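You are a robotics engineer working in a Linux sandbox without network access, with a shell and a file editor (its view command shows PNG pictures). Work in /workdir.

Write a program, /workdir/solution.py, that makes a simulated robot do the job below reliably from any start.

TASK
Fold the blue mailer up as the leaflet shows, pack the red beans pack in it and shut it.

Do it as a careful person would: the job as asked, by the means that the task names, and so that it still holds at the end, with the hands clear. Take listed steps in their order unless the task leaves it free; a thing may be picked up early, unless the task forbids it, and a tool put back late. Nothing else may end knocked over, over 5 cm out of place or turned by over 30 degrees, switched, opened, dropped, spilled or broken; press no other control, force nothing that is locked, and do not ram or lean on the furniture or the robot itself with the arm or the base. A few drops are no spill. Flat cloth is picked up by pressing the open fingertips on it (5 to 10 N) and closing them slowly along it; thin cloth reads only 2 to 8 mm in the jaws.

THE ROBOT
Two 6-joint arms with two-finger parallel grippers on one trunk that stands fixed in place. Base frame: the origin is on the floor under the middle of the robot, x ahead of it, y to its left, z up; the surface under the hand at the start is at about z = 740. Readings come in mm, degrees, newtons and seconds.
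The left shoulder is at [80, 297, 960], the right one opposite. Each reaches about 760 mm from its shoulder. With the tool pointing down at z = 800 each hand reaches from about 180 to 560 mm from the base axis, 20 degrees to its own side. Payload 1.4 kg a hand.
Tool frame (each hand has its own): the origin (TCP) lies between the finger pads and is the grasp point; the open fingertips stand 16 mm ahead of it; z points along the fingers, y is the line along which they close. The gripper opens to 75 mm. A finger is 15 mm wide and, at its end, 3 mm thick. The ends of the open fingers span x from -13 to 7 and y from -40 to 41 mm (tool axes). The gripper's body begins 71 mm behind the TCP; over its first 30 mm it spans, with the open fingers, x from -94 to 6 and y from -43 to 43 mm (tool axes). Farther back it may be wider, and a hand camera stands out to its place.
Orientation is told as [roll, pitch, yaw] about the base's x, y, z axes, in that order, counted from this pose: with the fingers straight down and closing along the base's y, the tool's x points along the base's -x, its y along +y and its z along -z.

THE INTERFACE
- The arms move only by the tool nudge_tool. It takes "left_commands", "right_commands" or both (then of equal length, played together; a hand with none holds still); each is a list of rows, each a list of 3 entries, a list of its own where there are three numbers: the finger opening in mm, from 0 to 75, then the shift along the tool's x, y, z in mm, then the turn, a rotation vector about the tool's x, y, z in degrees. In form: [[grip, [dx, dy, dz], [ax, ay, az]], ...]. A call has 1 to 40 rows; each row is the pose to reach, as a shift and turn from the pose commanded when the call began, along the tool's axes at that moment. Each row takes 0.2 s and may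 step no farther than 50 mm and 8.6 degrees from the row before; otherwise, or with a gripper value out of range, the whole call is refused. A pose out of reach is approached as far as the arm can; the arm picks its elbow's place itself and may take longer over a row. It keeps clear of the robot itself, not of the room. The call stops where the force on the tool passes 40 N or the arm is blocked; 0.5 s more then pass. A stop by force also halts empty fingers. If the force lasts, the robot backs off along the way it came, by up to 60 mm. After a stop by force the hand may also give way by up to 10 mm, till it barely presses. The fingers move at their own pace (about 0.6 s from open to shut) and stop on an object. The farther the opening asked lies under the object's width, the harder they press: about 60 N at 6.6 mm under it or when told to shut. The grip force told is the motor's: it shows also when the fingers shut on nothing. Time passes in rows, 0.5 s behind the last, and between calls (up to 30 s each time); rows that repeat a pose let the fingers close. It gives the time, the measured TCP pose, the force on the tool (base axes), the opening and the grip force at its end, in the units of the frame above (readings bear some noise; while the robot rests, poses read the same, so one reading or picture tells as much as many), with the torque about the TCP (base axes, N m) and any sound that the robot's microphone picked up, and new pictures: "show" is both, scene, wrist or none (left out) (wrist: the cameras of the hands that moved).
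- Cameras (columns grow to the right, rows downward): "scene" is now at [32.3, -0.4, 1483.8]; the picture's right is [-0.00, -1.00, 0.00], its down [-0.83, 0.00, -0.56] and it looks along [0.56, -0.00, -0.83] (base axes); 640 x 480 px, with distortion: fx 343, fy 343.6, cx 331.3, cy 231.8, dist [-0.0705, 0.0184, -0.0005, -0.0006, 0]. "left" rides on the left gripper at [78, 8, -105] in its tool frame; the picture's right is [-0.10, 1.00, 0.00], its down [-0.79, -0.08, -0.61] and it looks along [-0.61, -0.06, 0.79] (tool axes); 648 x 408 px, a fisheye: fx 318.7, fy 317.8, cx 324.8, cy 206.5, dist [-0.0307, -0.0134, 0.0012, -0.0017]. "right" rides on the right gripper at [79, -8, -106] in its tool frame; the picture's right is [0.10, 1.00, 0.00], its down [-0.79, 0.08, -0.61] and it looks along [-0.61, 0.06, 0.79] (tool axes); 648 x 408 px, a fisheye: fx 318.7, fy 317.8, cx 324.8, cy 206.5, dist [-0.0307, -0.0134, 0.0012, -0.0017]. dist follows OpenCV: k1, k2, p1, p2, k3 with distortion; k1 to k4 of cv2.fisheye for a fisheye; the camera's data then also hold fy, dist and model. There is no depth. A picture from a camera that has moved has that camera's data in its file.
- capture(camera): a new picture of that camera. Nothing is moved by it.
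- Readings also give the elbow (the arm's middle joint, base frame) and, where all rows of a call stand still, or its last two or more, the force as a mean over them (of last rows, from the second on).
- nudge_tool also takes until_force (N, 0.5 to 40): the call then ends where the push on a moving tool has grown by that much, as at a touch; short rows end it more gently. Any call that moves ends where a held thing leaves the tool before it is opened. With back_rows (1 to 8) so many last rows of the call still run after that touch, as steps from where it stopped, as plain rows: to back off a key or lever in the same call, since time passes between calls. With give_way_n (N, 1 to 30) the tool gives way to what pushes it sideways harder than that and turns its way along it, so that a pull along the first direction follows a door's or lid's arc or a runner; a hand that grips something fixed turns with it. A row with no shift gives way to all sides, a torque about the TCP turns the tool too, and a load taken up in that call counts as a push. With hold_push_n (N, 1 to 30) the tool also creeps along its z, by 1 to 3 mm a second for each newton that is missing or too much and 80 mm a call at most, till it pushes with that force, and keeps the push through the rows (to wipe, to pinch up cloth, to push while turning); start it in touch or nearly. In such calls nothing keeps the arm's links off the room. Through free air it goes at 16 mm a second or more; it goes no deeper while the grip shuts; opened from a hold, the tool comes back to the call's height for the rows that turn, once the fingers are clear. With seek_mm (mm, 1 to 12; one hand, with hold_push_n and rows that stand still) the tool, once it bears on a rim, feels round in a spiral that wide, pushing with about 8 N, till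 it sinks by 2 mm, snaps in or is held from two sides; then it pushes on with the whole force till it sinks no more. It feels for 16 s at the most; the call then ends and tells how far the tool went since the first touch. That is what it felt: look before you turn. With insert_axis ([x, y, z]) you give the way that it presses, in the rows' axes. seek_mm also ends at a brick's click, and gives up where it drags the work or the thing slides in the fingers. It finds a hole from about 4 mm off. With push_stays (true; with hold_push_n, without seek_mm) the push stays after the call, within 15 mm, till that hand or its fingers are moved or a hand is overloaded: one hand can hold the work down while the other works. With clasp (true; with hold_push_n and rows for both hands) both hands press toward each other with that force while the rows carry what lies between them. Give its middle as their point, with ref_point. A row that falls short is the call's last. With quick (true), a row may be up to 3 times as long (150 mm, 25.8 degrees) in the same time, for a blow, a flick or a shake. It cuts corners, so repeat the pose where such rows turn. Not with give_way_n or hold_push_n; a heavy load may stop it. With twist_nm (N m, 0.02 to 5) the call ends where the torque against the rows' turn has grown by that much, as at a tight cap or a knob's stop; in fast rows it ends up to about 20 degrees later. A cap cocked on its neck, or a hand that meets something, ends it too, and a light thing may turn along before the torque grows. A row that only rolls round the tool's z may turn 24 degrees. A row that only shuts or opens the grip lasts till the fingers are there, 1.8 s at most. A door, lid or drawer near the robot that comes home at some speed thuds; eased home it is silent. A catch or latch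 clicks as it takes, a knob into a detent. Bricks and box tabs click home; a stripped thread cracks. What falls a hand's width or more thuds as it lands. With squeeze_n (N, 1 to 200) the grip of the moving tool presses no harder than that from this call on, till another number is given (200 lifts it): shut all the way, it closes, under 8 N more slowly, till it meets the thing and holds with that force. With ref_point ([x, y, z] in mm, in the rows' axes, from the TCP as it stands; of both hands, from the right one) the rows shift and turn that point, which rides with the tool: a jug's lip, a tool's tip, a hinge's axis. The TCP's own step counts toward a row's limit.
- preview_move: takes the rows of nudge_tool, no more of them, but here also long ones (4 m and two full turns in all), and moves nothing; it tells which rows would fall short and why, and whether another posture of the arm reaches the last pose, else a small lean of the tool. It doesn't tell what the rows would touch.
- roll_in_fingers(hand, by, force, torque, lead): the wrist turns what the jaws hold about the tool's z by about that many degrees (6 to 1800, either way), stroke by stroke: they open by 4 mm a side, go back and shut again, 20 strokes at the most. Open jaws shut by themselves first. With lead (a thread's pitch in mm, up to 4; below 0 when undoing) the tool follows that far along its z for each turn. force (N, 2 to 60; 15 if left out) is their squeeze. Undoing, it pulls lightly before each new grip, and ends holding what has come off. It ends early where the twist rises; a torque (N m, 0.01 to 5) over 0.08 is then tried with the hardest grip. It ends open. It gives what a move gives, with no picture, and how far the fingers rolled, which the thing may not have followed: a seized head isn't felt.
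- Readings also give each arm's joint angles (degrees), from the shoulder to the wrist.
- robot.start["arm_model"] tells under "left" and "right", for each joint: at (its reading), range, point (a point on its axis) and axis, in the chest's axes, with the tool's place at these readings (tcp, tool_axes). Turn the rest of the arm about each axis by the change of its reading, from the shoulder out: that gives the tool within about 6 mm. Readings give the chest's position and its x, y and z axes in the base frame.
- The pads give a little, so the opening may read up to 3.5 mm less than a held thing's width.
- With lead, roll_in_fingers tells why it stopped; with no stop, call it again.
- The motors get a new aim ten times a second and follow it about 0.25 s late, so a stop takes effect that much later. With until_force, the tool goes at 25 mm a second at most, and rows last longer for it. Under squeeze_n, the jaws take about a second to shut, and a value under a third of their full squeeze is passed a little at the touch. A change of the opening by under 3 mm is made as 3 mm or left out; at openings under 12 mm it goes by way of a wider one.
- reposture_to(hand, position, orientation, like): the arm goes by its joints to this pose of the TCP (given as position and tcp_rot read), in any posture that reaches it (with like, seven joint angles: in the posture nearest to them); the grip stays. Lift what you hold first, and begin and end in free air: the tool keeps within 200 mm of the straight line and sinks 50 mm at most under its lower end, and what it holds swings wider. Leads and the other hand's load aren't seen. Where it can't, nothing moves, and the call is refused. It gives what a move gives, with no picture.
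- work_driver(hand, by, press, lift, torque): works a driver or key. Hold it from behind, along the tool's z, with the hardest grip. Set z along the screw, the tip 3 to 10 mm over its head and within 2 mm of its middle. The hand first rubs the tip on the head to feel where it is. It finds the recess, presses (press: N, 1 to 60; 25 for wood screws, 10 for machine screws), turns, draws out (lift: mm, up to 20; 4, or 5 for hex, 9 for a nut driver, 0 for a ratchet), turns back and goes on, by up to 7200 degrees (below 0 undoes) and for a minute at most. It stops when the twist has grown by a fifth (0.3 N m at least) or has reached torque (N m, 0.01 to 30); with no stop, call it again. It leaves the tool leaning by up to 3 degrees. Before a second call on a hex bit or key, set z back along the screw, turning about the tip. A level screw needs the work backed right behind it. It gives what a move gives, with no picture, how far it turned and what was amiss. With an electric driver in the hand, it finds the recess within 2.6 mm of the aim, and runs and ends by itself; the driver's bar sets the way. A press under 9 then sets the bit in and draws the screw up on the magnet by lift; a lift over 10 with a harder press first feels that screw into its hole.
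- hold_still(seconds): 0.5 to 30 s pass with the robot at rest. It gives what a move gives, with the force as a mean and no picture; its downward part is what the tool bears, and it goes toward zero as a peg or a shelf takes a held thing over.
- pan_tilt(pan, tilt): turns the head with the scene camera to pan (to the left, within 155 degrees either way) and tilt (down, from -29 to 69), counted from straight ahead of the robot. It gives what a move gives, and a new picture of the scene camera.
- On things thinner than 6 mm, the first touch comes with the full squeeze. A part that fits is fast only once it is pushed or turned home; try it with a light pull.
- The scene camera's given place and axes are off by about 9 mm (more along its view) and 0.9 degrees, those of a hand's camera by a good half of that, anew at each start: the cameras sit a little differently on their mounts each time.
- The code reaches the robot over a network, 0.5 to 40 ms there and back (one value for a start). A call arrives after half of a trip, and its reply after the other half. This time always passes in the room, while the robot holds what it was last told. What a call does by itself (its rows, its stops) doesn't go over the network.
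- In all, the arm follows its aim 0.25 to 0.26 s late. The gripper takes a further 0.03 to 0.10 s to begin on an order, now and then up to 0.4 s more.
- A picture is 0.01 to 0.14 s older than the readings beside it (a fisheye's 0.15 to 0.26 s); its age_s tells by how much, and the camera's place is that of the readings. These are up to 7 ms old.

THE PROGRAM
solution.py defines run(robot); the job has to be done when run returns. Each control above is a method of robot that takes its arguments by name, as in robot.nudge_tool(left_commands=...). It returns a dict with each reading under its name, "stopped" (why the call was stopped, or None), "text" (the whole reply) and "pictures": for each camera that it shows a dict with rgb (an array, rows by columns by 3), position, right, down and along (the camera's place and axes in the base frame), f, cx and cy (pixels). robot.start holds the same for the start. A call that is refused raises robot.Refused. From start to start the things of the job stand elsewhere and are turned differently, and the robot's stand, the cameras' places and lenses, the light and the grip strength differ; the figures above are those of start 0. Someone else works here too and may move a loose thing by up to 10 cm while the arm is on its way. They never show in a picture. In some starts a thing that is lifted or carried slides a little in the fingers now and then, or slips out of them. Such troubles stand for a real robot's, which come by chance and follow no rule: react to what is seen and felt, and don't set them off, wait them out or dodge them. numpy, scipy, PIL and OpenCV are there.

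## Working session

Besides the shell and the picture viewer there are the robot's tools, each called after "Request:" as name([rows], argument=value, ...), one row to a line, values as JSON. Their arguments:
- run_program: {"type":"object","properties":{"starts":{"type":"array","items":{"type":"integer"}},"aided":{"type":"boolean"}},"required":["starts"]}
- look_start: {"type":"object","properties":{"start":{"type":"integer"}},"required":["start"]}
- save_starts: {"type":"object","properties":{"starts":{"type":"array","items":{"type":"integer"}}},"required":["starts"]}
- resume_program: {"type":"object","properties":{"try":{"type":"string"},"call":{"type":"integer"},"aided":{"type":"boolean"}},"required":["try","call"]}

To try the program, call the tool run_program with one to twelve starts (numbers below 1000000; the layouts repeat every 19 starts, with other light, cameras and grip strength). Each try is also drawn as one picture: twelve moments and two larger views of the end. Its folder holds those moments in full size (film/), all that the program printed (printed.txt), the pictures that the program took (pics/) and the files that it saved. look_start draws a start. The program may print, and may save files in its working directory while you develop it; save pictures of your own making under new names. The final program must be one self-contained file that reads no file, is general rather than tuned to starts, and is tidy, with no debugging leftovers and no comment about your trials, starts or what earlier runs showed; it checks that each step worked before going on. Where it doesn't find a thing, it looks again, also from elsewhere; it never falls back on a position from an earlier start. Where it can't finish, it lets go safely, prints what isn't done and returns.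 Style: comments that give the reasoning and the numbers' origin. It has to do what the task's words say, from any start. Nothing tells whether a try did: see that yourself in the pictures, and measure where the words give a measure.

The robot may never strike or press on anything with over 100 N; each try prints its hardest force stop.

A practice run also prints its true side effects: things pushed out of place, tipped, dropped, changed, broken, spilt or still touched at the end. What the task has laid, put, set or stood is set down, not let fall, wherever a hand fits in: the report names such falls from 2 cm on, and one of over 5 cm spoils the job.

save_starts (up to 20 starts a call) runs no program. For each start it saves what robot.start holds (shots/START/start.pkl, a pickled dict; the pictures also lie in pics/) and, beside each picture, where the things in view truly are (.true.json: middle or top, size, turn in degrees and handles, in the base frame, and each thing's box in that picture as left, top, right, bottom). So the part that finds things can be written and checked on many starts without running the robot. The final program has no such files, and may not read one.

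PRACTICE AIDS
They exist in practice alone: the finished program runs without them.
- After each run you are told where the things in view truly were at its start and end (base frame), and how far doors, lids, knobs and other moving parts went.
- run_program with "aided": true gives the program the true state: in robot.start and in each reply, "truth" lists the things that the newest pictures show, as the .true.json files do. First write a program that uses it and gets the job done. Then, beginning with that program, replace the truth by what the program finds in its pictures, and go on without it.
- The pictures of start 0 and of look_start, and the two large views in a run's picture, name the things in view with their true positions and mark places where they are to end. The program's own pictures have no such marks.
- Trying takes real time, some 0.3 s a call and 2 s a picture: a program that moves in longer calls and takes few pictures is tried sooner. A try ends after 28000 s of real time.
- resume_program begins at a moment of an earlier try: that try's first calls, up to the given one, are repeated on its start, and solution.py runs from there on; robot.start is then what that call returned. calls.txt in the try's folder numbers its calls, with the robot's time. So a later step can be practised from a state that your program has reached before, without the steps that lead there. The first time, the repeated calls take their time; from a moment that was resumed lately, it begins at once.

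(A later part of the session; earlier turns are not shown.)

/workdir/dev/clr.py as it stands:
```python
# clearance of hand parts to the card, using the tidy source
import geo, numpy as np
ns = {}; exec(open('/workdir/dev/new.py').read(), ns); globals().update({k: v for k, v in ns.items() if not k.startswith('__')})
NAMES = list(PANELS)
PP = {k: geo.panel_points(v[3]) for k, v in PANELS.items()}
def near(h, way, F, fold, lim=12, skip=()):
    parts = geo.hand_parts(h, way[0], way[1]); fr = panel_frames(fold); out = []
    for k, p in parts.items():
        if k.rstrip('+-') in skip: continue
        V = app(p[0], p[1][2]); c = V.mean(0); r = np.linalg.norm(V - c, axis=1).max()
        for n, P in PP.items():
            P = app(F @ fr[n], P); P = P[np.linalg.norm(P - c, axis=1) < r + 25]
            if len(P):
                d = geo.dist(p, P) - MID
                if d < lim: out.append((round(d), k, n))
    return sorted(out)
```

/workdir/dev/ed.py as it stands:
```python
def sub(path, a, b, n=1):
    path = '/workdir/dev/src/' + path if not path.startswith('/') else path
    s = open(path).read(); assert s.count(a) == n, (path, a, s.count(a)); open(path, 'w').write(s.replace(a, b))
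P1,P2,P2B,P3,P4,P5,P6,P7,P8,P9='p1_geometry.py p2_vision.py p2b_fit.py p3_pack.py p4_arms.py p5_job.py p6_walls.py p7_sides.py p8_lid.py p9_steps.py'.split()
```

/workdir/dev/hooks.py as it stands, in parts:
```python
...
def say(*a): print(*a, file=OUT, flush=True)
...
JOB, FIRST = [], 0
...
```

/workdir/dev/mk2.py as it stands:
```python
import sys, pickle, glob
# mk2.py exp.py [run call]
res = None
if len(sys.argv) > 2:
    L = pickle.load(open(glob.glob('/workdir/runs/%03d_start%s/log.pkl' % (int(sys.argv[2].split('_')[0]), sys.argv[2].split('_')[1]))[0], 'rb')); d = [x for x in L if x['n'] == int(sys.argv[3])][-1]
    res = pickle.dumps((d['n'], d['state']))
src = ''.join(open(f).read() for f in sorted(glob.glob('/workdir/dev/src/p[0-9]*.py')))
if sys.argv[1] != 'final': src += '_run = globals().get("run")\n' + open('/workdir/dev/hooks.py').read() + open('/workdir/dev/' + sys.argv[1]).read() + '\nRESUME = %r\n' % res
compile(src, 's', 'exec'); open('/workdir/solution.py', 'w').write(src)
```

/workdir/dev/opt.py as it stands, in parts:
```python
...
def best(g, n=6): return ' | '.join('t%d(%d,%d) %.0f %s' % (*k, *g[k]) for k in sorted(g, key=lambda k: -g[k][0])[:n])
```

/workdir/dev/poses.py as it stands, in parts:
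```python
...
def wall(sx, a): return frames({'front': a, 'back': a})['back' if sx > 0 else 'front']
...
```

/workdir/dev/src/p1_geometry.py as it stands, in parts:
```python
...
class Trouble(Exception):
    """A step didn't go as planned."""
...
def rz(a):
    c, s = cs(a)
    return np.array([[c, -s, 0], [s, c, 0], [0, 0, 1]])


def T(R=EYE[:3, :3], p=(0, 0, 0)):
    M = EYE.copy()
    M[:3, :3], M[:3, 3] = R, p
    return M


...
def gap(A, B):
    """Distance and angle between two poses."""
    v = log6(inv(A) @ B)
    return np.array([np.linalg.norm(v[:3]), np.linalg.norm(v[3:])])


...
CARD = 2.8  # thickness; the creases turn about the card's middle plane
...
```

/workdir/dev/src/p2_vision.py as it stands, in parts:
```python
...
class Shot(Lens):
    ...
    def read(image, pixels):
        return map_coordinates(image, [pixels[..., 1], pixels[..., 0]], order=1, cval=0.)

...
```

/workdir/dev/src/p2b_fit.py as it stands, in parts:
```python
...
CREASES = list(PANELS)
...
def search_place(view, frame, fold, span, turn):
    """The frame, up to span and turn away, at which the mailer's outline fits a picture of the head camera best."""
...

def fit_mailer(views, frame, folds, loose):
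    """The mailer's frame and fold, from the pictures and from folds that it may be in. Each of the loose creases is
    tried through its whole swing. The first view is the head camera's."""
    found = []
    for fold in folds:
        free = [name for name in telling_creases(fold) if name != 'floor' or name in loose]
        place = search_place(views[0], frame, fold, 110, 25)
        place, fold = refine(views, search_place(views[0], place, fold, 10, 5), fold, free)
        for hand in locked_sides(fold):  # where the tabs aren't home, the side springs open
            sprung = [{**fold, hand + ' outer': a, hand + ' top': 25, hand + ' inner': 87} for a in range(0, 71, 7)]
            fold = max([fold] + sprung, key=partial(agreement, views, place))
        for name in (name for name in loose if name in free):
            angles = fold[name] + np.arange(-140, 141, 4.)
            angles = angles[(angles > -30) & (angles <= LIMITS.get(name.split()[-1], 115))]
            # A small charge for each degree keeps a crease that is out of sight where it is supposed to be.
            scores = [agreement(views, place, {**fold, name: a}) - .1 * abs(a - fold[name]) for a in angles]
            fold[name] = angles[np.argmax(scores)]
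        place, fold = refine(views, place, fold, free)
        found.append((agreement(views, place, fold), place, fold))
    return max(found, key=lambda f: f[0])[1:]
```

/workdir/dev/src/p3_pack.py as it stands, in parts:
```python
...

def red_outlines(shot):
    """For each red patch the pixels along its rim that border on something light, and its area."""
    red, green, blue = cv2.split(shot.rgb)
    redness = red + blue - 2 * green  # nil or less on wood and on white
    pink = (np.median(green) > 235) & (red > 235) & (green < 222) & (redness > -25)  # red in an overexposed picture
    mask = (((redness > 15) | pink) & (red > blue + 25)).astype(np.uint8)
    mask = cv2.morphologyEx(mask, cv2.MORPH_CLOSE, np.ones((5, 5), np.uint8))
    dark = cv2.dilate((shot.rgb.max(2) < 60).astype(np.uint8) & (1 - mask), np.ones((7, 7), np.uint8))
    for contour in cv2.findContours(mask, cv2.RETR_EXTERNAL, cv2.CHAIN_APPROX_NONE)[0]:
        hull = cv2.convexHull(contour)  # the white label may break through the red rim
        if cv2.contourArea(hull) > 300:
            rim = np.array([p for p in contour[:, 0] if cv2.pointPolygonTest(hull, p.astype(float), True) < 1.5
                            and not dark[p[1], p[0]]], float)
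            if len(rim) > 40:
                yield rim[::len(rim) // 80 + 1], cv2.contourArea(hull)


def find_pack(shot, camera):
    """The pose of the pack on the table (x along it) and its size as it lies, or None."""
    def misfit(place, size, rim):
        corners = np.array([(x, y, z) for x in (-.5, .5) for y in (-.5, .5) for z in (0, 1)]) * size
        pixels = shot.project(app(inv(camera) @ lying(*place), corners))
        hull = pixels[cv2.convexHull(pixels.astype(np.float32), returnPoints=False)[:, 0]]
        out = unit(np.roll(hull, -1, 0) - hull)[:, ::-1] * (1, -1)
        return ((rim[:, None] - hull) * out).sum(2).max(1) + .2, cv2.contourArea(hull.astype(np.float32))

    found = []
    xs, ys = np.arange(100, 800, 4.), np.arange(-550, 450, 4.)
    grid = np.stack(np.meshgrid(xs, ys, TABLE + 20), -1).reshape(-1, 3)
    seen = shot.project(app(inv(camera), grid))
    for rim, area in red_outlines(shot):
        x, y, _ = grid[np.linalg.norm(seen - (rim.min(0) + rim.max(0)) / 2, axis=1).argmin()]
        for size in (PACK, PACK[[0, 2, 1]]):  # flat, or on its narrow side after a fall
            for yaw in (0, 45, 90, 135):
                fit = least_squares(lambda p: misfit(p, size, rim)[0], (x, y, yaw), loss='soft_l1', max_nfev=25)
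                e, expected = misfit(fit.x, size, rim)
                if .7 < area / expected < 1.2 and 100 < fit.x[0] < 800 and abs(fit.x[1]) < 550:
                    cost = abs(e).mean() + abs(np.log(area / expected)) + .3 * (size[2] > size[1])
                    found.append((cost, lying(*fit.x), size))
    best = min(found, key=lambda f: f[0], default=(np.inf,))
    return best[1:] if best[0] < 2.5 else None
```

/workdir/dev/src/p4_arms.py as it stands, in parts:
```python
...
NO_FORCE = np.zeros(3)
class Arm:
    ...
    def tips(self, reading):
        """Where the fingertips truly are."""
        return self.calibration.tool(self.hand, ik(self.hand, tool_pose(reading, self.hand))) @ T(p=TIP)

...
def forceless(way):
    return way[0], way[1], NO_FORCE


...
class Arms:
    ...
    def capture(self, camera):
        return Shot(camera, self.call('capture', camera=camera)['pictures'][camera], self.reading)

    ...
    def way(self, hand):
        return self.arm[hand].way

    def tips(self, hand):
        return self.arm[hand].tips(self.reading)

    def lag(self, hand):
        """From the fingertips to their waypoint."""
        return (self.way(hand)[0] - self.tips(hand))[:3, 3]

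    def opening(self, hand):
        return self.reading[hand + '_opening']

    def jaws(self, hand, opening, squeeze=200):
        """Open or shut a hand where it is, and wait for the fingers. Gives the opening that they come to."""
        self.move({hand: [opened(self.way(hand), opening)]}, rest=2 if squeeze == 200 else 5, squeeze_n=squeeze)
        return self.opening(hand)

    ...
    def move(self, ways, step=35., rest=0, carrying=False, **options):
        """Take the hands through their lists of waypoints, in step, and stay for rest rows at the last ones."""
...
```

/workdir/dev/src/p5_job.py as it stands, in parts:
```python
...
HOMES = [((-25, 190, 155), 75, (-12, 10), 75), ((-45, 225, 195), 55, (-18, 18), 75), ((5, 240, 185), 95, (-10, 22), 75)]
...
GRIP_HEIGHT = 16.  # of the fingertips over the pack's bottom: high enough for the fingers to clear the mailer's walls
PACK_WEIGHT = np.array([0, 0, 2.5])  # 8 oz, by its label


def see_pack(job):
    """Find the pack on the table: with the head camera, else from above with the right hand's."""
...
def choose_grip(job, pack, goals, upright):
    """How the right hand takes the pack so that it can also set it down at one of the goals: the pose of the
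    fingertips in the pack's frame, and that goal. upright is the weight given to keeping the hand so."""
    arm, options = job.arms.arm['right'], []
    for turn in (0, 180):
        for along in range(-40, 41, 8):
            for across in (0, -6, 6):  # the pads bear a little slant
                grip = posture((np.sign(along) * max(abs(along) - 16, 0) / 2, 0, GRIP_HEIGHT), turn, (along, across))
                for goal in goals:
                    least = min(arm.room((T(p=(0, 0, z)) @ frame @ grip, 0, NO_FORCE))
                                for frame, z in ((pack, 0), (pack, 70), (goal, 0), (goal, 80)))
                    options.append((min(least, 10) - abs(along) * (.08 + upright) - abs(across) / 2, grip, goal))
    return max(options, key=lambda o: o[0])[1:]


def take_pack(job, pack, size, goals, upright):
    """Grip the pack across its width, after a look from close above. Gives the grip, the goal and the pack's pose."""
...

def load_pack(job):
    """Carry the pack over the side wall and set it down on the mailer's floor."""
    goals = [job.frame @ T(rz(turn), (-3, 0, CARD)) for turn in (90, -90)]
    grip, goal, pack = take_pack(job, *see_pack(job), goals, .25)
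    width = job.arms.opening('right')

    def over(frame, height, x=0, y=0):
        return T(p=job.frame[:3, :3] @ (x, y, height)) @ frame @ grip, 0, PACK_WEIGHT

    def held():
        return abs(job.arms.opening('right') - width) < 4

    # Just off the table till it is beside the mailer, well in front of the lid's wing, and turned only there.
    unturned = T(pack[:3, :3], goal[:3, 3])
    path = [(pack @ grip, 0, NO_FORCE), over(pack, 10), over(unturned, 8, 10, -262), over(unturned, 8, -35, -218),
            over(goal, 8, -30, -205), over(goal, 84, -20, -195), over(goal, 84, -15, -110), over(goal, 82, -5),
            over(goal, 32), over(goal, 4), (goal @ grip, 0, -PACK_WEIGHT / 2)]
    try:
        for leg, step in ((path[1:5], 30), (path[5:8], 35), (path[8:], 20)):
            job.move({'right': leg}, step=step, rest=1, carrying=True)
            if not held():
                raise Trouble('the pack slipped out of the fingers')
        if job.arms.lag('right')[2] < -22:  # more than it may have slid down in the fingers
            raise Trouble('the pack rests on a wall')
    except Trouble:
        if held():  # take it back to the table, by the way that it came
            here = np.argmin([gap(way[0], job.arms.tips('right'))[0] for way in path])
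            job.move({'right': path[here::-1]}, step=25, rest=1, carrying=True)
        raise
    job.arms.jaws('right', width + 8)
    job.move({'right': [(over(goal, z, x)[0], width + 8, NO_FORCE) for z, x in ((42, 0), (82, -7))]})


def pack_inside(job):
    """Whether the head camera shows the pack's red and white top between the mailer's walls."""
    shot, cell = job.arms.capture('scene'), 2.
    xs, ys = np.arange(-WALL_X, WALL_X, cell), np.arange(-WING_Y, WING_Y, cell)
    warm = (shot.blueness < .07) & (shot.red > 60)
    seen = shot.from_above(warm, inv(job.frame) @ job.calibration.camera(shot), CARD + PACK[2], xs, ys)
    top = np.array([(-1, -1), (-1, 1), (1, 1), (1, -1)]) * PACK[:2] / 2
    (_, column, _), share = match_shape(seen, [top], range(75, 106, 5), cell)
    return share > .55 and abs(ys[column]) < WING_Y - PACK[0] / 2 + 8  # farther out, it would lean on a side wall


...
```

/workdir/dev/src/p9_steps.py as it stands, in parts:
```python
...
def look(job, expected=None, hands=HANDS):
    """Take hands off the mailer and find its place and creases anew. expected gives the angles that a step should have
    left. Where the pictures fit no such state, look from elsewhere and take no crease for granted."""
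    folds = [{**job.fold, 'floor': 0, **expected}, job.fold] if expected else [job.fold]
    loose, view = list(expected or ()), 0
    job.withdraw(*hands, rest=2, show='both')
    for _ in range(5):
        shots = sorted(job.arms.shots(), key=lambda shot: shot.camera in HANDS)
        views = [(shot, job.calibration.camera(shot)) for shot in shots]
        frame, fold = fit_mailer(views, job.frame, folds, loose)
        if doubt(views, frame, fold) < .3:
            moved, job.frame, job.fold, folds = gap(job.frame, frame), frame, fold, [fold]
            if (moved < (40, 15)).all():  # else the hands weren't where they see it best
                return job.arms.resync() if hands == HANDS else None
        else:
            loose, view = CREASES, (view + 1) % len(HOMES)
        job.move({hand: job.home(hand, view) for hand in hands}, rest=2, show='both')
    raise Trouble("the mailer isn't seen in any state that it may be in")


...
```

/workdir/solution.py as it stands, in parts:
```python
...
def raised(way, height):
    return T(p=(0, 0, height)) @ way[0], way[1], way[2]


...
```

```bash
cd /workdir/dev && export OMP_NUM_THREADS=1 && cat runs_none 2>/dev/null; cat > q234.py <<'E'
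import glob, json, sys
exec(''.join(open(f).read() for f in sorted(glob.glob('/workdir/dev/src/p[0-9]*.py'))))
class S:
    def __init__(s, f): s.rgb = cv2.GaussianBlur(cv2.imread(f)[..., ::-1].astype(np.float32), (0, 0), .7)
fs = ['/workdir/runs/095_start234/pics/251_right.png', '/workdir/runs/094_start234/pics/252_right.png', '/workdir/runs/093_start234/pics/254_right.png']
O = [sorted(red_outlines(S(f)), key=lambda o: -o[1]) for f in fs]
for o in O: print([(len(r), a) for r, a in o])
hull = cv2.convexHull(O[0][0][0].astype(np.float32))
for o in O:
    d = np.array([cv2.pointPolygonTest(hull, p, True) for p in o[0][0]])
    print(np.percentile(abs(d), (25, 50, 75, 90, 100)).round(1), d.mean().round(1))
E
python3 q234.py; sed -n 1,60p dry3.py; cat chk2.py | head -30
```

```text
[(77, 50922.0), (73, 1961.0), (49, 875.5), (64, 801.5), (72, 583.0)]
[(71, 39038.5)]
[(69, 31111.5)]
[0.  0.  0.5 0.7 1. ] 0.2
[12.4 16.  19.1 26.9 36. ] 17.0
[15.4 17.  21.  27.2 37.3] -3.4
# dry run with card clearance.  import: exec(open('dry3.py').read()); rec = dry((x,y,yaw), code, fold)
exec(open('/workdir/dev/clr.py').read())
from caps import iksep, fr as capfr, alld, LINK, CAPS
class Fake:
    clock = 0; Refused = KeyError
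    start = pickle.load(open('/workdir/shots/18/start.pkl', 'rb'))
def _call(self, name, **kw):
    Fake.clock += .5 + kw.get('seconds', 0) + .2 * len(kw.get('left_commands', kw.get('right_commands', []))); self.clicks += 1
    self.reading = {**self.reading, 'text': '', 'stopped': None, 'pictures': {}}; return self.reading
Arms.call = _call; Arms.lag = lambda s, h: np.zeros(3); Arms.opening = lambda s, h: 2.3 if s.way(h)[1] == 0 else s.way(h)[1]; Arms.tips = lambda s, h: s.way(h)[0]
rec = []; _step = Arm.step_to
def _rstep(self, way):
    c = _step(self, way); self.now = (c, way[1]); f = sys._getframe(1)
    while f.f_code.co_name in ('move', '<listcomp>', '<dictcomp>', 'jaws', 'pinch', 'settle'): f = f.f_back
    o = job.arms.arm[OTHER[self.hand]]; rec.append(('%s:%d' % (f.f_code.co_name, f.f_lineno), self.hand, way, c, getattr(o, 'now', (o.command, 75)), self.room(way), job.frame)); return c
Arm.step_to = _rstep
def dry(place, code, fold={}):
    global job
    rec.clear(); Fake.clock = 0; job = ns['job'] = Job(Fake()); job.frame = lying(*place); job.fold.update(fold)
    for h in HANDS: a = job.arms.arm[h]; a.way = job.home(h)[0]; a.command = a.way[0] @ T(p=-TIP)
    ns['see_pack'] = lambda job: (lying(510, -220, 0), PACK)
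    try: exec(code, ns)
    except Trouble as e: import traceback; print(traceback.format_exc()[-500:])
    return list(rec)
def beam_gap(h, c, g):
    S = np.vstack([geo.surf(p) for p in geo.hand_parts(h, c @ T(p=TIP), g).values()])
    return min(np.max([S[:, 0] - 150, 787 - S[:, 2], S[:, 2] - 850], 0).min(), np.maximum(np.hypot(S[:, 0] - 60, S[:, 1] - 300 * SIDE[h]) - 58, S[:, 2] - 1010).min())
def both(**kw): return {h + ' ' + k.replace('_', ' '): v for h in HANDS for k, v in kw.items()}
def one(h, **kw): return {h + ' ' + k.replace('_', ' '): v for k, v in kw.items()}
def report(rec, folds, ignore=(), lim=8, everything=False):
    groups = {}
    for r in rec: groups.setdefault((r[0], r[1]), []).append(r)
    for (name, h), rs in groups.items():
        sep = [iksep(r[3], r[2][1], *r[4])[0] if h == 'left' else iksep(*r[4], r[3], r[2][1])[0] for r in rs]
        beam = [beam_gap(h, r[3], r[2][1]) for r in rs]; J = [r[5] for r in rs]
        tab = [min(app(p[0], p[1][2])[:, 2].min() for k, p in geo.hand_parts(h, r[2][0], r[2][1]).items() if k[:3] != 'tip') - 740 for r in rs]
        worst = {}
        for i, r in enumerate(rs):
            for fold in folds:
                for d, k, n in near(h, r[2], r[6], fold, lim):
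                    k = k.rstrip('+-')
                    if not any(k in parts.split() and any(p in n for p in panels.split(',')) for parts, panels in ignore) and d < worst.get((k, n), (99,))[0]: worst[k, n] = (d, i)
        bad = ' '.join('%s%.0f@%d' % (t, min(a), np.argmin(a)) for t, a, l in (('J', J, 5), ('other', sep, 22), ('beam', beam, 22), ('table', tab, 5)) if min(a) < l or everything)
        bad += ''.join(' %s/%s %d@%d' % (*k, *v) for k, v in sorted(worst.items(), key=lambda x: x[1])[:6])
        if bad: print(name, h[0], 'n%d' % len(rs), bad)
exec(open('/workdir/dev/chk.py').read().split("ns['rec'] = rec")[0]); ns['rec'] = rec
# clearance of every part to lid/wing/tuck, with the lid leaning in
for k in sys.argv[1:]:
    pl, code, folds, ig = C[k]; folds=[{**folds[-1], 'back':88, 'lid':6}]; R=dry(pl, code + HOME, dict(back=88, lid=-4, tuck=0)); G={}
    for r in R: G.setdefault((r[0],r[1]),[]).append(r)
    print('--',k)
    for g,rs in G.items():
        worst={}
        for i,r in enumerate(rs):
            for d,p,n in near(r[1],r[2],r[6],folds[0],14):
                if any(x in n for x in('wing','lid','tuck')): worst.setdefault((p.rstrip('+-'),n),{}).setdefault(i,d)
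        for w,v in worst.items(): print('  ',g,len(rs),w,' '.join('%d:%d'%x for x in v.items()))
```

```bash
cd /workdir/dev && export OMP_NUM_THREADS=1 && cat > e29.py <<'E'
from ed import *
s = open('/workdir/dev/src/' + P5).read()
old = s[s.index('def load_pack(job):'):s.index('def pack_inside(job):')]
new = '''def load_pack(job):
    """Carry the pack over the side wall and set it down on the mailer's floor."""
    goals = [job.frame @ T(rz(turn), (-3, 0, CARD)) for turn in (90, -90)]
    grip, goal, pack = take_pack(job, *see_pack(job), goals, .25)
    width, seat = job.arms.opening('right'), held_patch(job.arms.capture('right'))

    def over(frame, height, x=0, y=0):
        return T(p=job.frame[:3, :3] @ (x, y, height)) @ frame @ grip, 0, PACK_WEIGHT

    def held():
        return abs(job.arms.opening('right') - width) < 4

    def carry(leg, step, slack=None):
        job.move({'right': leg}, step=step, rest=1, carrying=True)
        if not held():
            raise Trouble('the pack slipped out of the fingers')
        if slack and slide_since(seat, job.arms.capture('right')) > slack:
            raise Trouble('the pack has slid in the fingers')

    # Just off the table till it is beside the mailer, well in front of the lid's wing, and turned only there. The
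    # fingers reach 20 mm down its sides; if it has slid, it may tip over the wall, so it is then gripped anew.
    unturned, beside = T(pack[:3, :3], goal[:3, 3]), over(goal, 8, -30, -205)
    carry([over(pack, 10), over(unturned, 8, 10, -262), over(unturned, 8, -35, -218), beside], 30, 5)
    path = [beside, over(goal, CROSSING, -20, -195), over(goal, CROSSING, -15, -110), over(goal, CROSSING - 5, -5),
            over(goal, 32), over(goal, 4), (goal @ grip, 0, -PACK_WEIGHT / 2)]
    try:
        carry(path[1:2], 35, 11)
        carry(path[2:4], 35)
        carry(path[4:], 20)
        if job.arms.lag('right')[2] < -22:  # more than it may have slid down in the fingers
            raise Trouble('the pack rests on a wall')
    except Trouble:
        if held():  # take it back down to the table, by the way that it came
            here = np.argmin([gap(way[0], job.arms.tips('right'))[0] for way in path])
            job.move({'right': path[here::-1]}, step=25, rest=1, carrying=True)
        raise
    job.arms.jaws('right', width + 8)
    job.move({'right': [(over(goal, z, x)[0], width + 8, NO_FORCE) for z, x in ((42, 0), (82, -7))]})


'''
sub(P5, old, new)
sub(P5, "PACK_WEIGHT = np.array([0, 0, 2.5])  # 8 oz, by its label\n", "CROSSING = 100.  # of the pack's bottom: it clears the walls (67 high) even if it slides or tips a little\nPACK_WEIGHT = np.array([0, 0, 2.5])  # 8 oz, by its label\n")
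sub(P5, "(goal, 0), (goal, 80)))", "(goal, 0), (goal, CROSSING)))")
sub(P3, '''    return best[1:] if best[0] < 2.5 else None

''', '''    return best[1:] if best[0] < 2.5 else None


def held_patch(shot):
    """The pixels that the pack fills in the picture of the hand that holds it: all within the red between the jaws."""
    patch = np.zeros(shot.red.shape, np.uint8)
    rims = [rim for rim, _ in red_outlines(shot) if abs(rim[:, 0].mean() - shot.centre[0]) < 150]
    return cv2.fillConvexPoly(patch, cv2.convexHull(np.vstack(rims).astype(np.int32)), 1) if rims else patch


def slide_since(patch, shot):
    """About how far the pack has moved in the jaws since it filled that patch. The patch has some 50000 pixels and is
    130 mm from the camera, so a millimetre's slide changes 1.5 percent of them."""
    return (held_patch(shot) != patch).sum() / 750

''')
sub(P2B, '''def fit_mailer(views, frame, folds, loose):
    """The mailer's frame and fold, from the pictures and from folds that it may be in. Each of the loose creases is
    tried through its whole swing. The first view is the head camera's."""''', '''def fit_mailer(views, frame, folds, loose, span):
    """The mailer's frame, up to span from the given one, and its fold, from the pictures and from folds that it may be
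    in. Each of the loose creases is tried through its whole swing. The first view is the head camera's."""''')
sub(P2B, "search_place(views[0], frame, fold, 110, 25)", "search_place(views[0], frame, fold, span, 25)")
sub(P9, "    left. Where the pictures fit no such state, look from elsewhere and take no crease for granted.", "    left. Where the pictures fit no such state, look from elsewhere and farther round, and take no crease for granted.")
sub(P9, "    loose, view = list(expected or ()), 0\n", "    loose, span, view = list(expected or ()), 110, 0  # someone may have moved it by 100\n")
sub(P9, "fit_mailer(views, job.frame, folds, loose)", "fit_mailer(views, job.frame, folds, loose, span)")
sub(P9, "            loose, view = CREASES, (view + 1) % len(HOMES)", "            loose, span, view = CREASES, 220, (view + 1) % len(HOMES)")
E
PYTHONPATH=. python3 e29.py && grep -n "fit_mailer" src/*.py && awk 'length>120{print FILENAME": "FNR": "length}' src/*.py
cat > q234.py <<'E'
import glob, json, sys
exec(''.join(open(f).read() for f in sorted(glob.glob('/workdir/dev/src/p[0-9]*.py'))))
class S:
    centre = (325, 206)
    def __init__(s, f): s.rgb = cv2.GaussianBlur(cv2.imread(f)[..., ::-1].astype(np.float32), (0, 0), .7); s.red = s.rgb[..., 0]
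fs = ['/workdir/runs/095_start234/pics/251_right.png', '/workdir/runs/094_start234/pics/252_right.png', '/workdir/runs/093_start234/pics/254_right.png']
p = held_patch(S(fs[0])); print(p.sum(), [round(slide_since(p, S(f)), 1) for f in fs])
E
python3 q234.py; cat chkp.py | head -30; tail -c 300 src/p3_pack.py | cat -A | tail -5; head -3 src/p4_arms.py | cat -A | cut -c1-40; tail -3 src/p2b_fit.py | cat -A | cut -c1-60
```

```text
src/p2b_fit.py:94:def fit_mailer(views, frame, folds, loose, span):
src/p9_steps.py:12:        frame, fold = fit_mailer(views, job.frame, folds, loose, span)
src/p9_steps.py: 5: 121
51136 [np.float64(0.0), np.float64(27.7), np.float64(41.2)]
exec(open('/workdir/dev/dry3.py').read())
fold = dict(front=89, back=88, lid=-8, **both(front_ear=90, back_ear=90, outer=90, top=80, inner=99))
ns['take_pack'] = lambda job, pack, size, goals, upright: (lambda g: (setattr(job.arms.arm['right'], 'way', (pack @ g[0], 0, NO_FORCE)), ns.update(G=g[0]), print(log6(g[0]), place_of(g[1])), (*g, pack))[-1])(choose_grip(job, pack, goals, upright))
for pl in ((379, 55, 0), (368, 66, 3), (388, 45, -3)):
    rec = dry(pl, 'job.move({h: job.aside(h) for h in HANDS}); load_pack(job)'); rec = [(*r[:2], (r[2][0], r[2][1] or 56, r[2][2]), *r[3:]) for r in rec if r[0].startswith('load')]
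    report(rec, [fold], [], 14, True); fr = panel_frames(fold); P = np.vstack([app(job.frame @ fr[n], p) for n, p in PP.items() if n != 'floor'])
    print([int((abs(app(inv(r[2][0] @ inv(ns['G'])), P) - (0, 0, 18)) - PACK / 2).max(1).min() - 1.4) for r in rec])
    """About how far the pack has moved in the jaws since it filled that patch. The patch has some 50000 pixels and is$
    130 mm from the camera, so a millimetre's slide changes 1.5 percent of them."""$
    return (held_patch(shot) != patch).sum() / 750$
$
$
# --------------------------------------
# The joints are soft: a hand pushes wit
# So a waypoint is a pose of the fingert
    return max(found, key=lambda f: f[0])[1:]$
$
$
```

```bash
cd /workdir/dev && export OMP_NUM_THREADS=1 && cat >> q234.py <<'E'
ims = []
for f in fs[1:]:
    im = cv2.imread(f)
    for patch, c in ((p, (0, 255, 0)), (held_patch(S(f)), (255, 255, 0))): cv2.drawContours(im, cv2.findContours(patch, 0, 1)[0], -1, c, 1)
    ims.append(im); print(held_patch(S(f)).sum())
cv2.imwrite('v.png', np.hstack(ims))
E
python3 q234.py
```

```text
51136 [np.float64(0.0), np.float64(27.7), np.float64(41.2)]
30356
29499
```

View /workdir/dev/v.png

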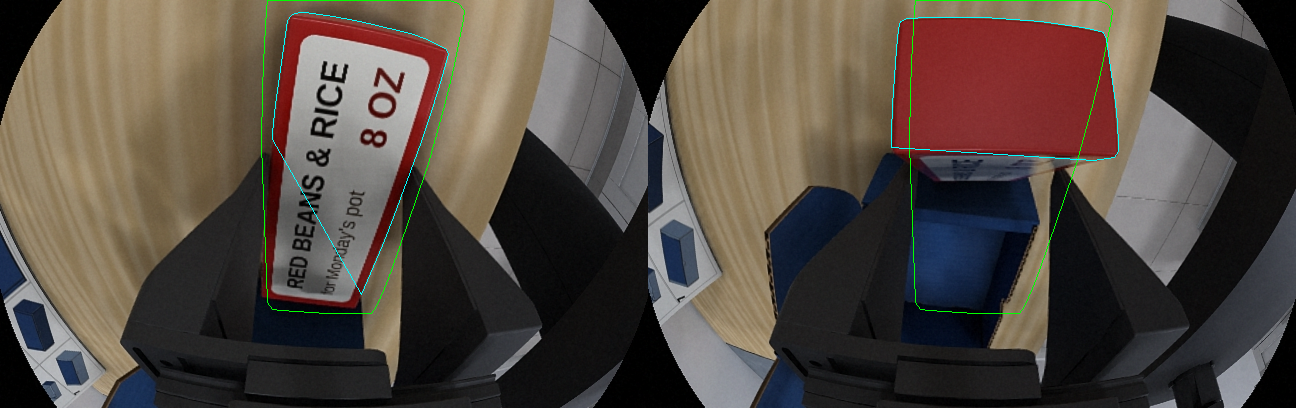

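```bash
cd /workdir/dev && export OMP_NUM_THREADS=1 && cat > e30.py <<'E'
from ed import *
sub(P3, '''def red_outlines(shot):
    """For each red patch the pixels along its rim that border on something light, and its area."""
    red, green, blue = cv2.split(shot.rgb)
''', '''def red_mask(shot):
    red, green, blue = cv2.split(shot.rgb)
''')
sub(P3, '''    mask = cv2.morphologyEx(mask, cv2.MORPH_CLOSE, np.ones((5, 5), np.uint8))
    dark =''', '''    return cv2.morphologyEx(mask, cv2.MORPH_CLOSE, np.ones((5, 5), np.uint8))


def red_outlines(shot):
    """For each red patch the pixels along its rim that border on something light, and its area."""
    mask = red_mask(shot)
    dark =''')
sub(P3, '''    rims = [rim for rim, _ in red_outlines(shot) if abs(rim[:, 0].mean() - shot.centre[0]) < 150]
    return cv2.fillConvexPoly(patch, cv2.convexHull(np.vstack(rims).astype(np.int32)), 1) if rims else patch
''', '''    rims = [rim for rim in cv2.findContours(red_mask(shot), cv2.RETR_EXTERNAL, cv2.CHAIN_APPROX_NONE)[0]
            if len(rim) > 100 and abs(rim[:, 0, 0].mean() - shot.centre[0]) < 150]
    return cv2.fillConvexPoly(patch, cv2.convexHull(np.vstack(rims)), 1) if rims else patch
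''')
sub(P9, "    left. Where the pictures fit no such state, look from elsewhere and farther round, and take no crease for granted.", "    left. Where the pictures fit no such state, look from elsewhere and wider, and take no crease for granted.")
E
PYTHONPATH=. python3 e30.py && python3 q234.py && cat > xl.py <<'E'
LAST = 'put the pack in'
_slide_since = slide_since
def slide_since(patch, shot):
    s = _slide_since(patch, shot); say('SLID %.1f of %d' % (s, patch.sum())); print('slid %.1f' % s); return s
E
sed -e 's/^ns\[.take_pack.\]/ns["held_patch"] = lambda s: 0; ns["slide_since"] = lambda a, b: 0; Arms.capture = lambda s, c: 0\n&/' -e "s/startswith('load')/startswith(('load', 'carry'))/" chkp.py > chkp2.py && python3 chkp2.py 2>&1 | cut -c1-260
```

```text
51389 [np.float64(0.0), np.float64(16.5), np.float64(39.5)]
39437
31458
[  0.   0.  16.   0. 172.   0.] [376.  55.  90.]
carry:267 r n39 J20@31 other202@31 beam66@8 table42@38 fing/front 7@38 base/front 7@38 base/lid 8@37 j5/tuck 9@37 base/left wing 10@38 fing/lid 11@38
load_pack:290 r n1 J37@0 other216@0 beam171@0 table42@0 j5/tuck 9@0 tip/floor 14@0
load_pack:291 r n4 J23@3 other201@3 beam173@3 table63@0 j5/tuck 11@0
[105, 102, 100, 97, 94, 92, 77, 63, 54, 46, 42, 48, 41, 34, 30, 27, 24, 23, 23, 26, 30, 32, 29, 26, 35, 35, 35, 35, 34, 33, 32, 30, 17, 17, 16, 16, 16, 16, 16, 16, 16, 16, 17, 17]
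[  0.   0.  16.   0. 172.   0.] [365.   65.8  93. ]
carry:267 r n40 J20@32 other188@32 beam67@8 table42@39 fing/front 7@39 base/front 7@39 base/lid 8@38 j5/tuck 9@38 base/left wing 10@39 fing/lid 11@39
load_pack:290 r n1 J37@0 other202@0 beam165@0 table42@0 j5/tuck 9@0 tip/floor 14@0
load_pack:291 r n4 J23@3 other188@2 beam158@3 table63@0 j5/tuck 11@0
[119, 115, 110, 105, 100, 95, 81, 67, 57, 50, 42, 45, 45, 38, 33, 29, 26, 24, 23, 23, 26, 30, 32, 29, 26, 35, 35, 35, 35, 34, 33, 32, 30, 17, 17, 16, 16, 16, 16, 16, 16, 16, 16, 17, 17]
[  0.   0.  16.   0. 172.   0.] [385.   45.2  87. ]
carry:267 r n39 J21@31 other215@31 beam64@8 table42@38 fing/front 7@38 base/front 7@38 base/lid 8@37 j5/tuck 10@38 base/left wing 10@38 fing/lid 11@38
load_pack:290 r n1 J37@0 other229@0 beam171@0 table42@0 j5/tuck 10@0 tip/floor 14@0
load_pack:291 r n4 J24@3 other214@3 beam176@3 table63@0 j5/tuck 12@0
[91, 91, 90, 90, 89, 88, 73, 59, 51, 43, 45, 46, 39, 33, 29, 26, 24, 23, 23, 27, 30, 32, 29, 26, 35, 35, 35, 35, 34, 33, 32, 30, 17, 17, 16, 16, 16, 16, 16, 16, 16, 16, 17, 17]
```

```bash
cd /workdir/dev && export OMP_NUM_THREADS=1 && cat > xs.py <<'E'
LAST = 'put the pack in'
_slide_since, _take, N = slide_since, take_pack, [0, 0]
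def shallower(d):
    job = JOB[0]; way = job.arms.way('right'); job.arms.jaws('right', 66)
    job.move({'right': [raised(job.arms.way('right'), d)]}, rest=1); job.arms.jaws('right', 0, 12)
def take_pack(*a):
    N[0] += 1; N[1] = 0; return _take(*a)
_held_patch = held_patch
def held_patch(shot):
    p = _held_patch(shot); N[1] += 1
    if N == [1, 1]: shallower(9)
    if N == [2, 2]: shallower(5)
    return p
def slide_since(patch, shot):
    s = _slide_since(patch, shot); say('SLID %.1f of %d' % (s, patch.sum())); print('slid %.1f' % s); return s
E
python3 mk2.py xs.py 092_234 197 && wc -l ../solution.py
```

```text
2080 ../solution.py
```

Request:
resume_program(try="092_start234", call=197, aided=true)

```text
start 234: the program ran to its end; ended at 643 s after 55 calls; force stops 0; side effects: none; picture: runs/096_start234/film.png
truly, at the start (base frame, mm): blue mailer middle [401.0, 187.0, 741.0], turned -60.0 degrees; red beans pack middle [488.0, -203.0, 758.0], turned -96.0 degrees; blue mailer inside top [404.0, 189.0, 743.0], turned -60.0 degrees; toothpick cup middle [402.0, -471.0, 774.0], turned -90.0 degrees; carrying knob middle [382.0, -391.0, 755.0], turned -90.0 degrees; blue mailer left front ear middle [269.0, 248.0, 741.0], turned to -0.0 degrees (shut 90.0, open 0.0); cayenne shaker middle [472.0, -401.0, 774.0], turned -90.0 degrees; blue mailer left outer wall middle [336.0, 300.0, 741.0], turned to -0.0 degrees (shut 90.0, open 0.0); blue mailer left wall top middle [319.0, 330.0, 741.0], turned to 0.0 degrees (shut 90.0, open 0.0); blue mailer front wall middle [327.0, 145.0, 741.0], turned to 0.0 degrees (shut 90.0, open 0.0); blue mailer left inner wall middle [301.0, 360.0, 741.0], turned to 0.0 degrees (shut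 90.0, open 0.0); salt shaker middle [532.0, -471.0, 774.0], turned -90.0 degrees; blue mailer left back ear middle [414.0, 332.0, 741.0], turned to 0.0 degrees (shut 90.0, open 0.0); blue mailer back wall middle [475.0, 230.0, 741.0], turned to -0.0 degrees (shut 90.0, open 0.0); blue mailer right front ear middle [387.0, 42.0, 741.0], turned to -0.0 degrees (shut 90.0, open 0.0); blue mailer left lid wing middle [493.0, 367.0, 741.0], turned to 0.0 degrees (shut 90.0, open 0.0)
truly, at the end (base frame, mm): blue mailer middle [366.0, 51.0, 741.0], turned -91.0 degrees; red beans pack middle [361.0, 49.0, 761.0], turned -91.0 degrees; blue mailer inside top [370.0, 51.0, 743.0], turned -91.0 degrees; blue mailer right lid wing middle [430.0, -61.0, 856.0], turned to 0.3 degrees (shut 90.0, open 0.0); blue mailer left lid wing middle [435.0, 160.0, 856.0], turned to 0.0 degrees (shut 90.0, open 0.0); blue mailer right wall top middle [364.0, -44.0, 805.0], turned to 79.0 degrees (shut 90.0, open 0.0); blue mailer left wall top middle [369.0, 146.0, 805.0], turned to 79.4 degrees (shut 90.0, open 0.0); blue mailer tuck flap middle [450.0, 49.0, 934.0], turned to -0.8 degrees (shut 90.0, open 0.0); blue mailer right outer wall middle [364.0, -48.0, 773.0], turned to 89.7 degrees (shut 90.0, open 0.0); blue mailer left outer wall middle [369.0, 149.0, 773.0], turned to 89.6 degrees (shut 90.0, open 0.0); blue mailer right inner wall middle [364.0, -41.0, 775.0], turned to 100.2 degrees (shut 90.0, open 0.0); blue mailer left inner wall middle [368.0, 142.0, 775.0], turned to 99.8 degrees (shut 90.0, open 0.0); blue mailer lid middle [433.0, 49.0, 856.0], turned to -11.8 degrees (shut 90.0, open 0.0); blue mailer front wall middle [312.0, 52.0, 773.0], turned to 89.3 degrees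 (shut 90.0, open 0.0); blue mailer back wall middle [421.0, 50.0, 773.0], turned to 89.2 degrees (shut 90.0, open 0.0); carrying knob middle [382.0, -391.0, 755.0], turned -90.0 degrees
truly, parts that move: blue mailer left front ear turns from 90 (shut) to 0 (open) degrees: -0 at the start, -14.2 to 153.2 on the way, 89.5 at the end; blue mailer left outer wall turns from 90 (shut) to 0 (open) degrees: -0 at the start, -0.1 to 90.5 on the way, 89.6 at the end; blue mailer left wall top turns from 90 (shut) to 0 (open) degrees: 0 at the start, 0 to 80.7 on the way, 79.4 at the end; blue mailer front wall turns from 90 (shut) to 0 (open) degrees: 0 at the start, 0 to 143.2 on the way, 89.3 at the end; blue mailer left inner wall turns from 90 (shut) to 0 (open) degrees: 0 at the start, 0 to 154.2 on the way, 99.8 at the end; blue mailer left back ear turns from 90 (shut) to 0 (open) degrees: 0 at the start, -31.3 to 159 on the way, 89.5 at the end; blue mailer back wall turns from 90 (shut) to 0 (open) degrees: -0 at the start, -0 to 149.1 on the way, 89.2 at the end; blue mailer right front ear turns from 90 (shut) to 0 (open) degrees: -0 at the start, -14.2 to 145.9 on the way, 89.5 at the end
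slid 10.5
Mishap: the pack has slid in the fingers
slid 0.1
Mishap: the pack slipped out of the fingers
slid 0.1
slid 0.3
Stopped because end of test. Not done: packing the beans, shutting the mailer
real 622
```

```bash
cd /workdir/dev && cut -c1-200 ../runs/096_start234/trace.txt | sed 's/  */ /g' | grep -v "^==" | head -70
```

```text
198 552 withdraw:986<look l(-30 190 154) e(-1 1 -1) F(-3 2 -1) g75.0 r(-22 191 155) e(-1 0 -0) F(0 0 0) g75.0 | M(366 51 741)-1 t0 P(506 -222 758)-180 t0 front=89 lbe=90 lfe=90 li=100 lo=90 lt=79 lid
LOOK [369.1 51.2 -1.1] off [ 2.8 -0.5 -0.5] doubt 0.04 
199 552 pack_inside:1219 capt | 
200 556 see_pack:1111<load_pack l(-108 366 209) e(-1 -0 -1) F(-3 -2 -2) g75.0 r(-89 472 209) e(0 -1 -1) F(-3 -2 -2) g75.0 | 
201 556 see_pack:1115<load_pack capt | 
202 559 take_pack:1142<take_pack r(142 270 85) e(-2 0 -1) F(-5 1 -1) g75.0 | back=89 
203 560 take_pack:1151<take_pack r(141 269 26) e(0 -0 -0) F(1 -0 -0) g75.0 | 
204 561 take_pack:1153<take_pack r(140 270 16) e(-1 0 0) F(-1 0 1) g75.0 | 
205 564 jaws:852<take_pack r(138 270 13) e(-3 1 -3) F(-4 1 1) g55.2 | P(506 -223 758)-180 t0 
206 564 load_pack:1181 capt | 
207 566 jaws:852<shallower r(138 270 13) e(-3 0 -3) F(-3 1 1) g66.2 | 
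208 566 shallower:2068<held_patch r(141 269 24) e(0 -0 -1) F(3 -1 -2) g66.2 | 
209 569 jaws:852<shallower r(142 270 26) e(1 0 1) F(-1 -1 -1) g55.2 | 
210 574 carry:1190<load_pack r(-31 204 27) e(2 -1 0) F(-1 -0 -1) g55.2 | P(333 -151 758)-92 t0 
211 574 carry:1193<load_pack capt | 
SLID 10.5 of 49899
MISHAP the pack has slid in the fingers
212 575 let_go:1837<let_go l(-108 368 248) e(-1 1 -2) F(-3 -3 -2) g75.0 | P(333 -150 758)-92 t0 
213 577 jaws:852<let_go r(-31 203 27) e(2 -2 1) F(-2 1 -0) g75.0 | 
214 578 let_go:1837<let_go r(-34 219 125) e(-1 -0 -1) F(-0 0 -2) g75.0 | 
215 582 withdraw:986<look l(-31 190 153) e(-3 0 -2) F(0 1 1) g75.0 r(-22 191 154) e(-1 1 -1) F(2 -0 -1) g75.0 | rbe=90 
LOOK [368.5 51.2 -1. ] off [ 2.1 -0.6 -0.4] doubt 0.04 
216 582 pack_inside:1219 capt | 
217 586 see_pack:1111<load_pack l(-106 367 210) e(-1 -0 0) F(-5 -3 -3) g75.0 r(-89 472 208) e(1 -1 -2) F(-3 -1 -2) g75.0 | 
218 586 see_pack:1115<load_pack capt | 
219 589 take_pack:1142<take_pack r(-29 202 85) e(0 0 -1) F(-2 2 -0) g75.0 | 
220 591 take_pack:1151<take_pack r(-32 193 25) e(-1 1 -1) F(-0 1 1) g75.0 | 
221 592 take_pack:1153<take_pack r(-32 193 15) e(-1 1 -1) F(-1 1 2) g75.0 | 
222 595 jaws:852<take_pack r(-31 193 15) e(-1 1 -1) F(1 0 2) g55.2 | 
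223 595 load_pack:1181 capt | 
224 597 carry:1190<load_pack r(-34 205 26) e(-1 0 -1) F(-3 2 -2) g55.2 | P(329 -162 769)-91 t0 
225 597 carry:1193<load_pack capt | 
226 598 jaws:852<shallower r(-32 205 27) e(1 -0 -0) F(-1 1 0) g66.2 | P(330 -162 758)-91 t0 
227 599 shallower:2068<held_patch r(-30 204 36) e(3 -1 4) F(-1 1 -2) g66.2 | 
228 605 jaws:852<shallower r(-28 203 38) e(5 -2 6) F(-1 1 0) g0.0 | 
SLID 0.1 of 49625
229 606 carry:1190<load_pack r(-21 196 123) e(2 1 4) F(1 1 -1) g0.0 | 
MISHAP the pack slipped out of the fingers
230 607 let_go:1837<let_go l(-105 368 249) e(0 1 -1) F(-3 -2 -3) g75.0 | 
231 608 let_go:1837<let_go r(-22 210 217) e(1 2 -1) F(-0 1 -2) g0.0 | 
232 612 withdraw:986<look l(-29 191 152) e(-0 1 -3) F(-0 0 1) g75.0 r(-22 191 155) e(-1 1 -0) F(3 -0 0) g75.0 | 
LOOK [368.6 51.5 -1.2] off [ 2.3 -0.3 -0.5] doubt 0.04 
233 612 pack_inside:1219 capt | 
234 616 see_pack:1111<load_pack l(-106 366 209) e(-0 -0 -1) F(-4 -3 -3) g75.0 r(-89 473 209) e(0 0 -1) F(-3 -2 -1) g75.0 | 
235 616 see_pack:1115<load_pack capt | 
236 620 take_pack:1142<take_pack r(-31 212 85) e(1 -1 -1) F(-2 2 0) g75.0 | 
237 621 take_pack:1151<take_pack r(-33 214 24) e(-0 0 -2) F(-0 0 1) g75.0 | 
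238 622 take_pack:1153<take_pack r(-36 215 14) e(-3 1 -2) F(1 0 1) g75.0 | 
239 625 jaws:852<take_pack r(-35 214 12) e(-2 1 -4) F(-1 1 2) g55.4 | P(328 -162 758)-91 t0 
240 625 load_pack:1181 capt | 
241 628 carry:1190<load_pack r(-34 207 27) e(-1 2 -0) F(-4 3 -2) g55.4 | P(329 -155 773)-92 t0 
242 628 carry:1193<load_pack capt | 
SLID 0.1 of 52626
243 629 carry:1190<load_pack r(-23 195 118) e(0 -0 -1) F(0 2 -4) g55.4 | P(339 -143 864)-92 t0 
244 629 carry:1193<load_pack capt | 
SLID 0.3 of 52626
245 631 carry:1190<load_pack r(-8 1 113) e(-0 1 -1) F(-5 7 -4) g55.4 | P(359 49 857)-92 t0 
246 633 carry:1190<load_pack r(-6 2 17) e(-3 2 -2) F(-2 1 3) g55.4 | P(361 49 761)-91 t0 
247 635 jaws:852<load_pack r(-5 3 15) e(-2 3 -4) F(-1 1 0) g63.6 | 
248 636 load_pack:1214 r(-10 2 99) e(0 2 -2) F(-1 1 -2) g63.6 | 
249 640 withdraw:986<look l(-30 190 153) e(-1 1 -2) F(0 0 1) g75.0 r(-20 191 155) e(1 1 0) F(3 -2 1) g72.5 | 
LOOK [369. 50.6 -1. ] off [ 2.6 -1.2 -0.3] doubt 0.05 
250 640 pack_inside:1219 capt | 
MISHAP end of test
251 642 let_go:1837<let_go l(-49 206 252) e(1 -1 1) F(-1 -1 -3) g75.0 | 
252 644 let_go:1837<let_go r(-42 209 251) e(0 2 -0) F(-1 -1 -2) g72.5 | 
```

```bash
cd /workdir/dev && export OMP_NUM_THREADS=1 && cat > e31.py <<'E'
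from ed import *
s = open('/workdir/dev/src/' + P5).read()
old = s[s.index("    # Just off the table till it is beside the mailer"):s.index("    job.arms.jaws('right', width + 8)")]
new = '''    # Just off the table till it is beside the mailer, well in front of the lid's wing, and turned only there.
    unturned = T(pack[:3, :3], goal[:3, 3])
    path = [over(pack, 10), over(unturned, 8, 10, -262), over(unturned, 8, -35, -218), over(goal, 8, -30, -205),
            over(goal, CROSSING, -20, -195), over(goal, CROSSING, -15, -110), over(goal, CROSSING - 5, -5),
            over(goal, 32), over(goal, 4), (goal @ grip, 0, -PACK_WEIGHT / 2)]
    try:
        # The fingers reach only 20 mm down its sides. With half of that gone it could tip and catch on the wall.
        carry(path[:4], 30, 5)
        carry(path[4:5], 35, 11)
        carry(path[5:7], 35)
        carry(path[7:], 20)
        if job.arms.lag('right')[2] < -22:  # more than it may have slid down in the fingers
            raise Trouble('the pack rests on a wall')
    except Trouble:
        if held():  # take it back over the wall by the way that it came, and set it down for a new grip
            here = np.argmin([gap(way[0], job.arms.tips('right'))[0] for way in path])
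            back = path[min(here, 3):here + 1][::-1]
            job.move({'right': back + [raised(forceless(back[-1]), -10)]}, step=25, rest=1, carrying=True)
        raise
'''
sub(P5, old, new)
E
PYTHONPATH=. python3 e31.py && sed -n '/^def load_pack/,/^def pack_inside/p' src/p5_job.py && awk 'length>120{print FILENAME": "FNR": "length}' src/*.py; python3 chkp2.py 2>&1 | cut -c1-160 | head -5; sed -i 's/shallower(5)/pass/; s/    if N == \[2, 2\]: pass/    if N == [2, 3]: p = p * 0/' xs.py; grep -n "N ==" xs.py; python3 mk2.py xs.py 092_234 197
```

```text
def load_pack(job):
    """Carry the pack over the side wall and set it down on the mailer's floor."""
    goals = [job.frame @ T(rz(turn), (-3, 0, CARD)) for turn in (90, -90)]
    grip, goal, pack = take_pack(job, *see_pack(job), goals, .25)
    width, seat = job.arms.opening('right'), held_patch(job.arms.capture('right'))

    def over(frame, height, x=0, y=0):
        return T(p=job.frame[:3, :3] @ (x, y, height)) @ frame @ grip, 0, PACK_WEIGHT

    def held():
        return abs(job.arms.opening('right') - width) < 4

    def carry(leg, step, slack=None):
        job.move({'right': leg}, step=step, rest=1, carrying=True)
        if not held():
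            raise Trouble('the pack slipped out of the fingers')
        if slack and slide_since(seat, job.arms.capture('right')) > slack:
            raise Trouble('the pack has slid in the fingers')

    # Just off the table till it is beside the mailer, well in front of the lid's wing, and turned only there.
    unturned = T(pack[:3, :3], goal[:3, 3])
    path = [over(pack, 10), over(unturned, 8, 10, -262), over(unturned, 8, -35, -218), over(goal, 8, -30, -205),
            over(goal, CROSSING, -20, -195), over(goal, CROSSING, -15, -110), over(goal, CROSSING - 5, -5),
            over(goal, 32), over(goal, 4), (goal @ grip, 0, -PACK_WEIGHT / 2)]
    try:
        # The fingers reach only 20 mm down its sides. With half of that gone it could tip and catch on the wall.
        carry(path[:4], 30, 5)
        carry(path[4:5], 35, 11)
        carry(path[5:7], 35)
        carry(path[7:], 20)
        if job.arms.lag('right')[2] < -22:  # more than it may have slid down in the fingers
            raise Trouble('the pack rests on a wall')
    except Trouble:
        if held():  # take it back over the wall by the way that it came, and set it down for a new grip
            here = np.argmin([gap(way[0], job.arms.tips('right'))[0] for way in path])
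            back = path[min(here, 3):here + 1][::-1]
            job.move({'right': back + [raised(forceless(back[-1]), -10)]}, step=25, rest=1, carrying=True)
        raise
    job.arms.jaws('right', width + 8)
    job.move({'right': [(over(goal, z, x)[0], width + 8, NO_FORCE) for z, x in ((42, 0), (82, -7))]})


def pack_inside(job):
[  0.   0.  16.   0. 172.   0.] [376.  55.  90.]
carry:267 r n39 J20@31 other202@31 beam66@8 table42@38 fing/front 7@38 base/front 7@38 base/lid 8@37 j5/tuck 9@37 base/left wing 10@38 fing/lid 11@38
load_pack:292 r n1 J37@0 other216@0 beam171@0 table42@0 j5/tuck 9@0 tip/floor 14@0
load_pack:293 r n4 J23@3 other201@3 beam173@3 table63@0 j5/tuck 11@0
[105, 102, 100, 97, 94, 92, 77, 63, 54, 46, 42, 48, 41, 34, 30, 27, 24, 23, 23, 26, 30, 32, 29, 26, 35, 35, 35, 35, 34, 33, 32, 30, 17, 17, 16, 16, 16, 16, 16, 
11:    if N == [1, 1]: shallower(9)
12:    if N == [2, 3]: p = p * 0
```

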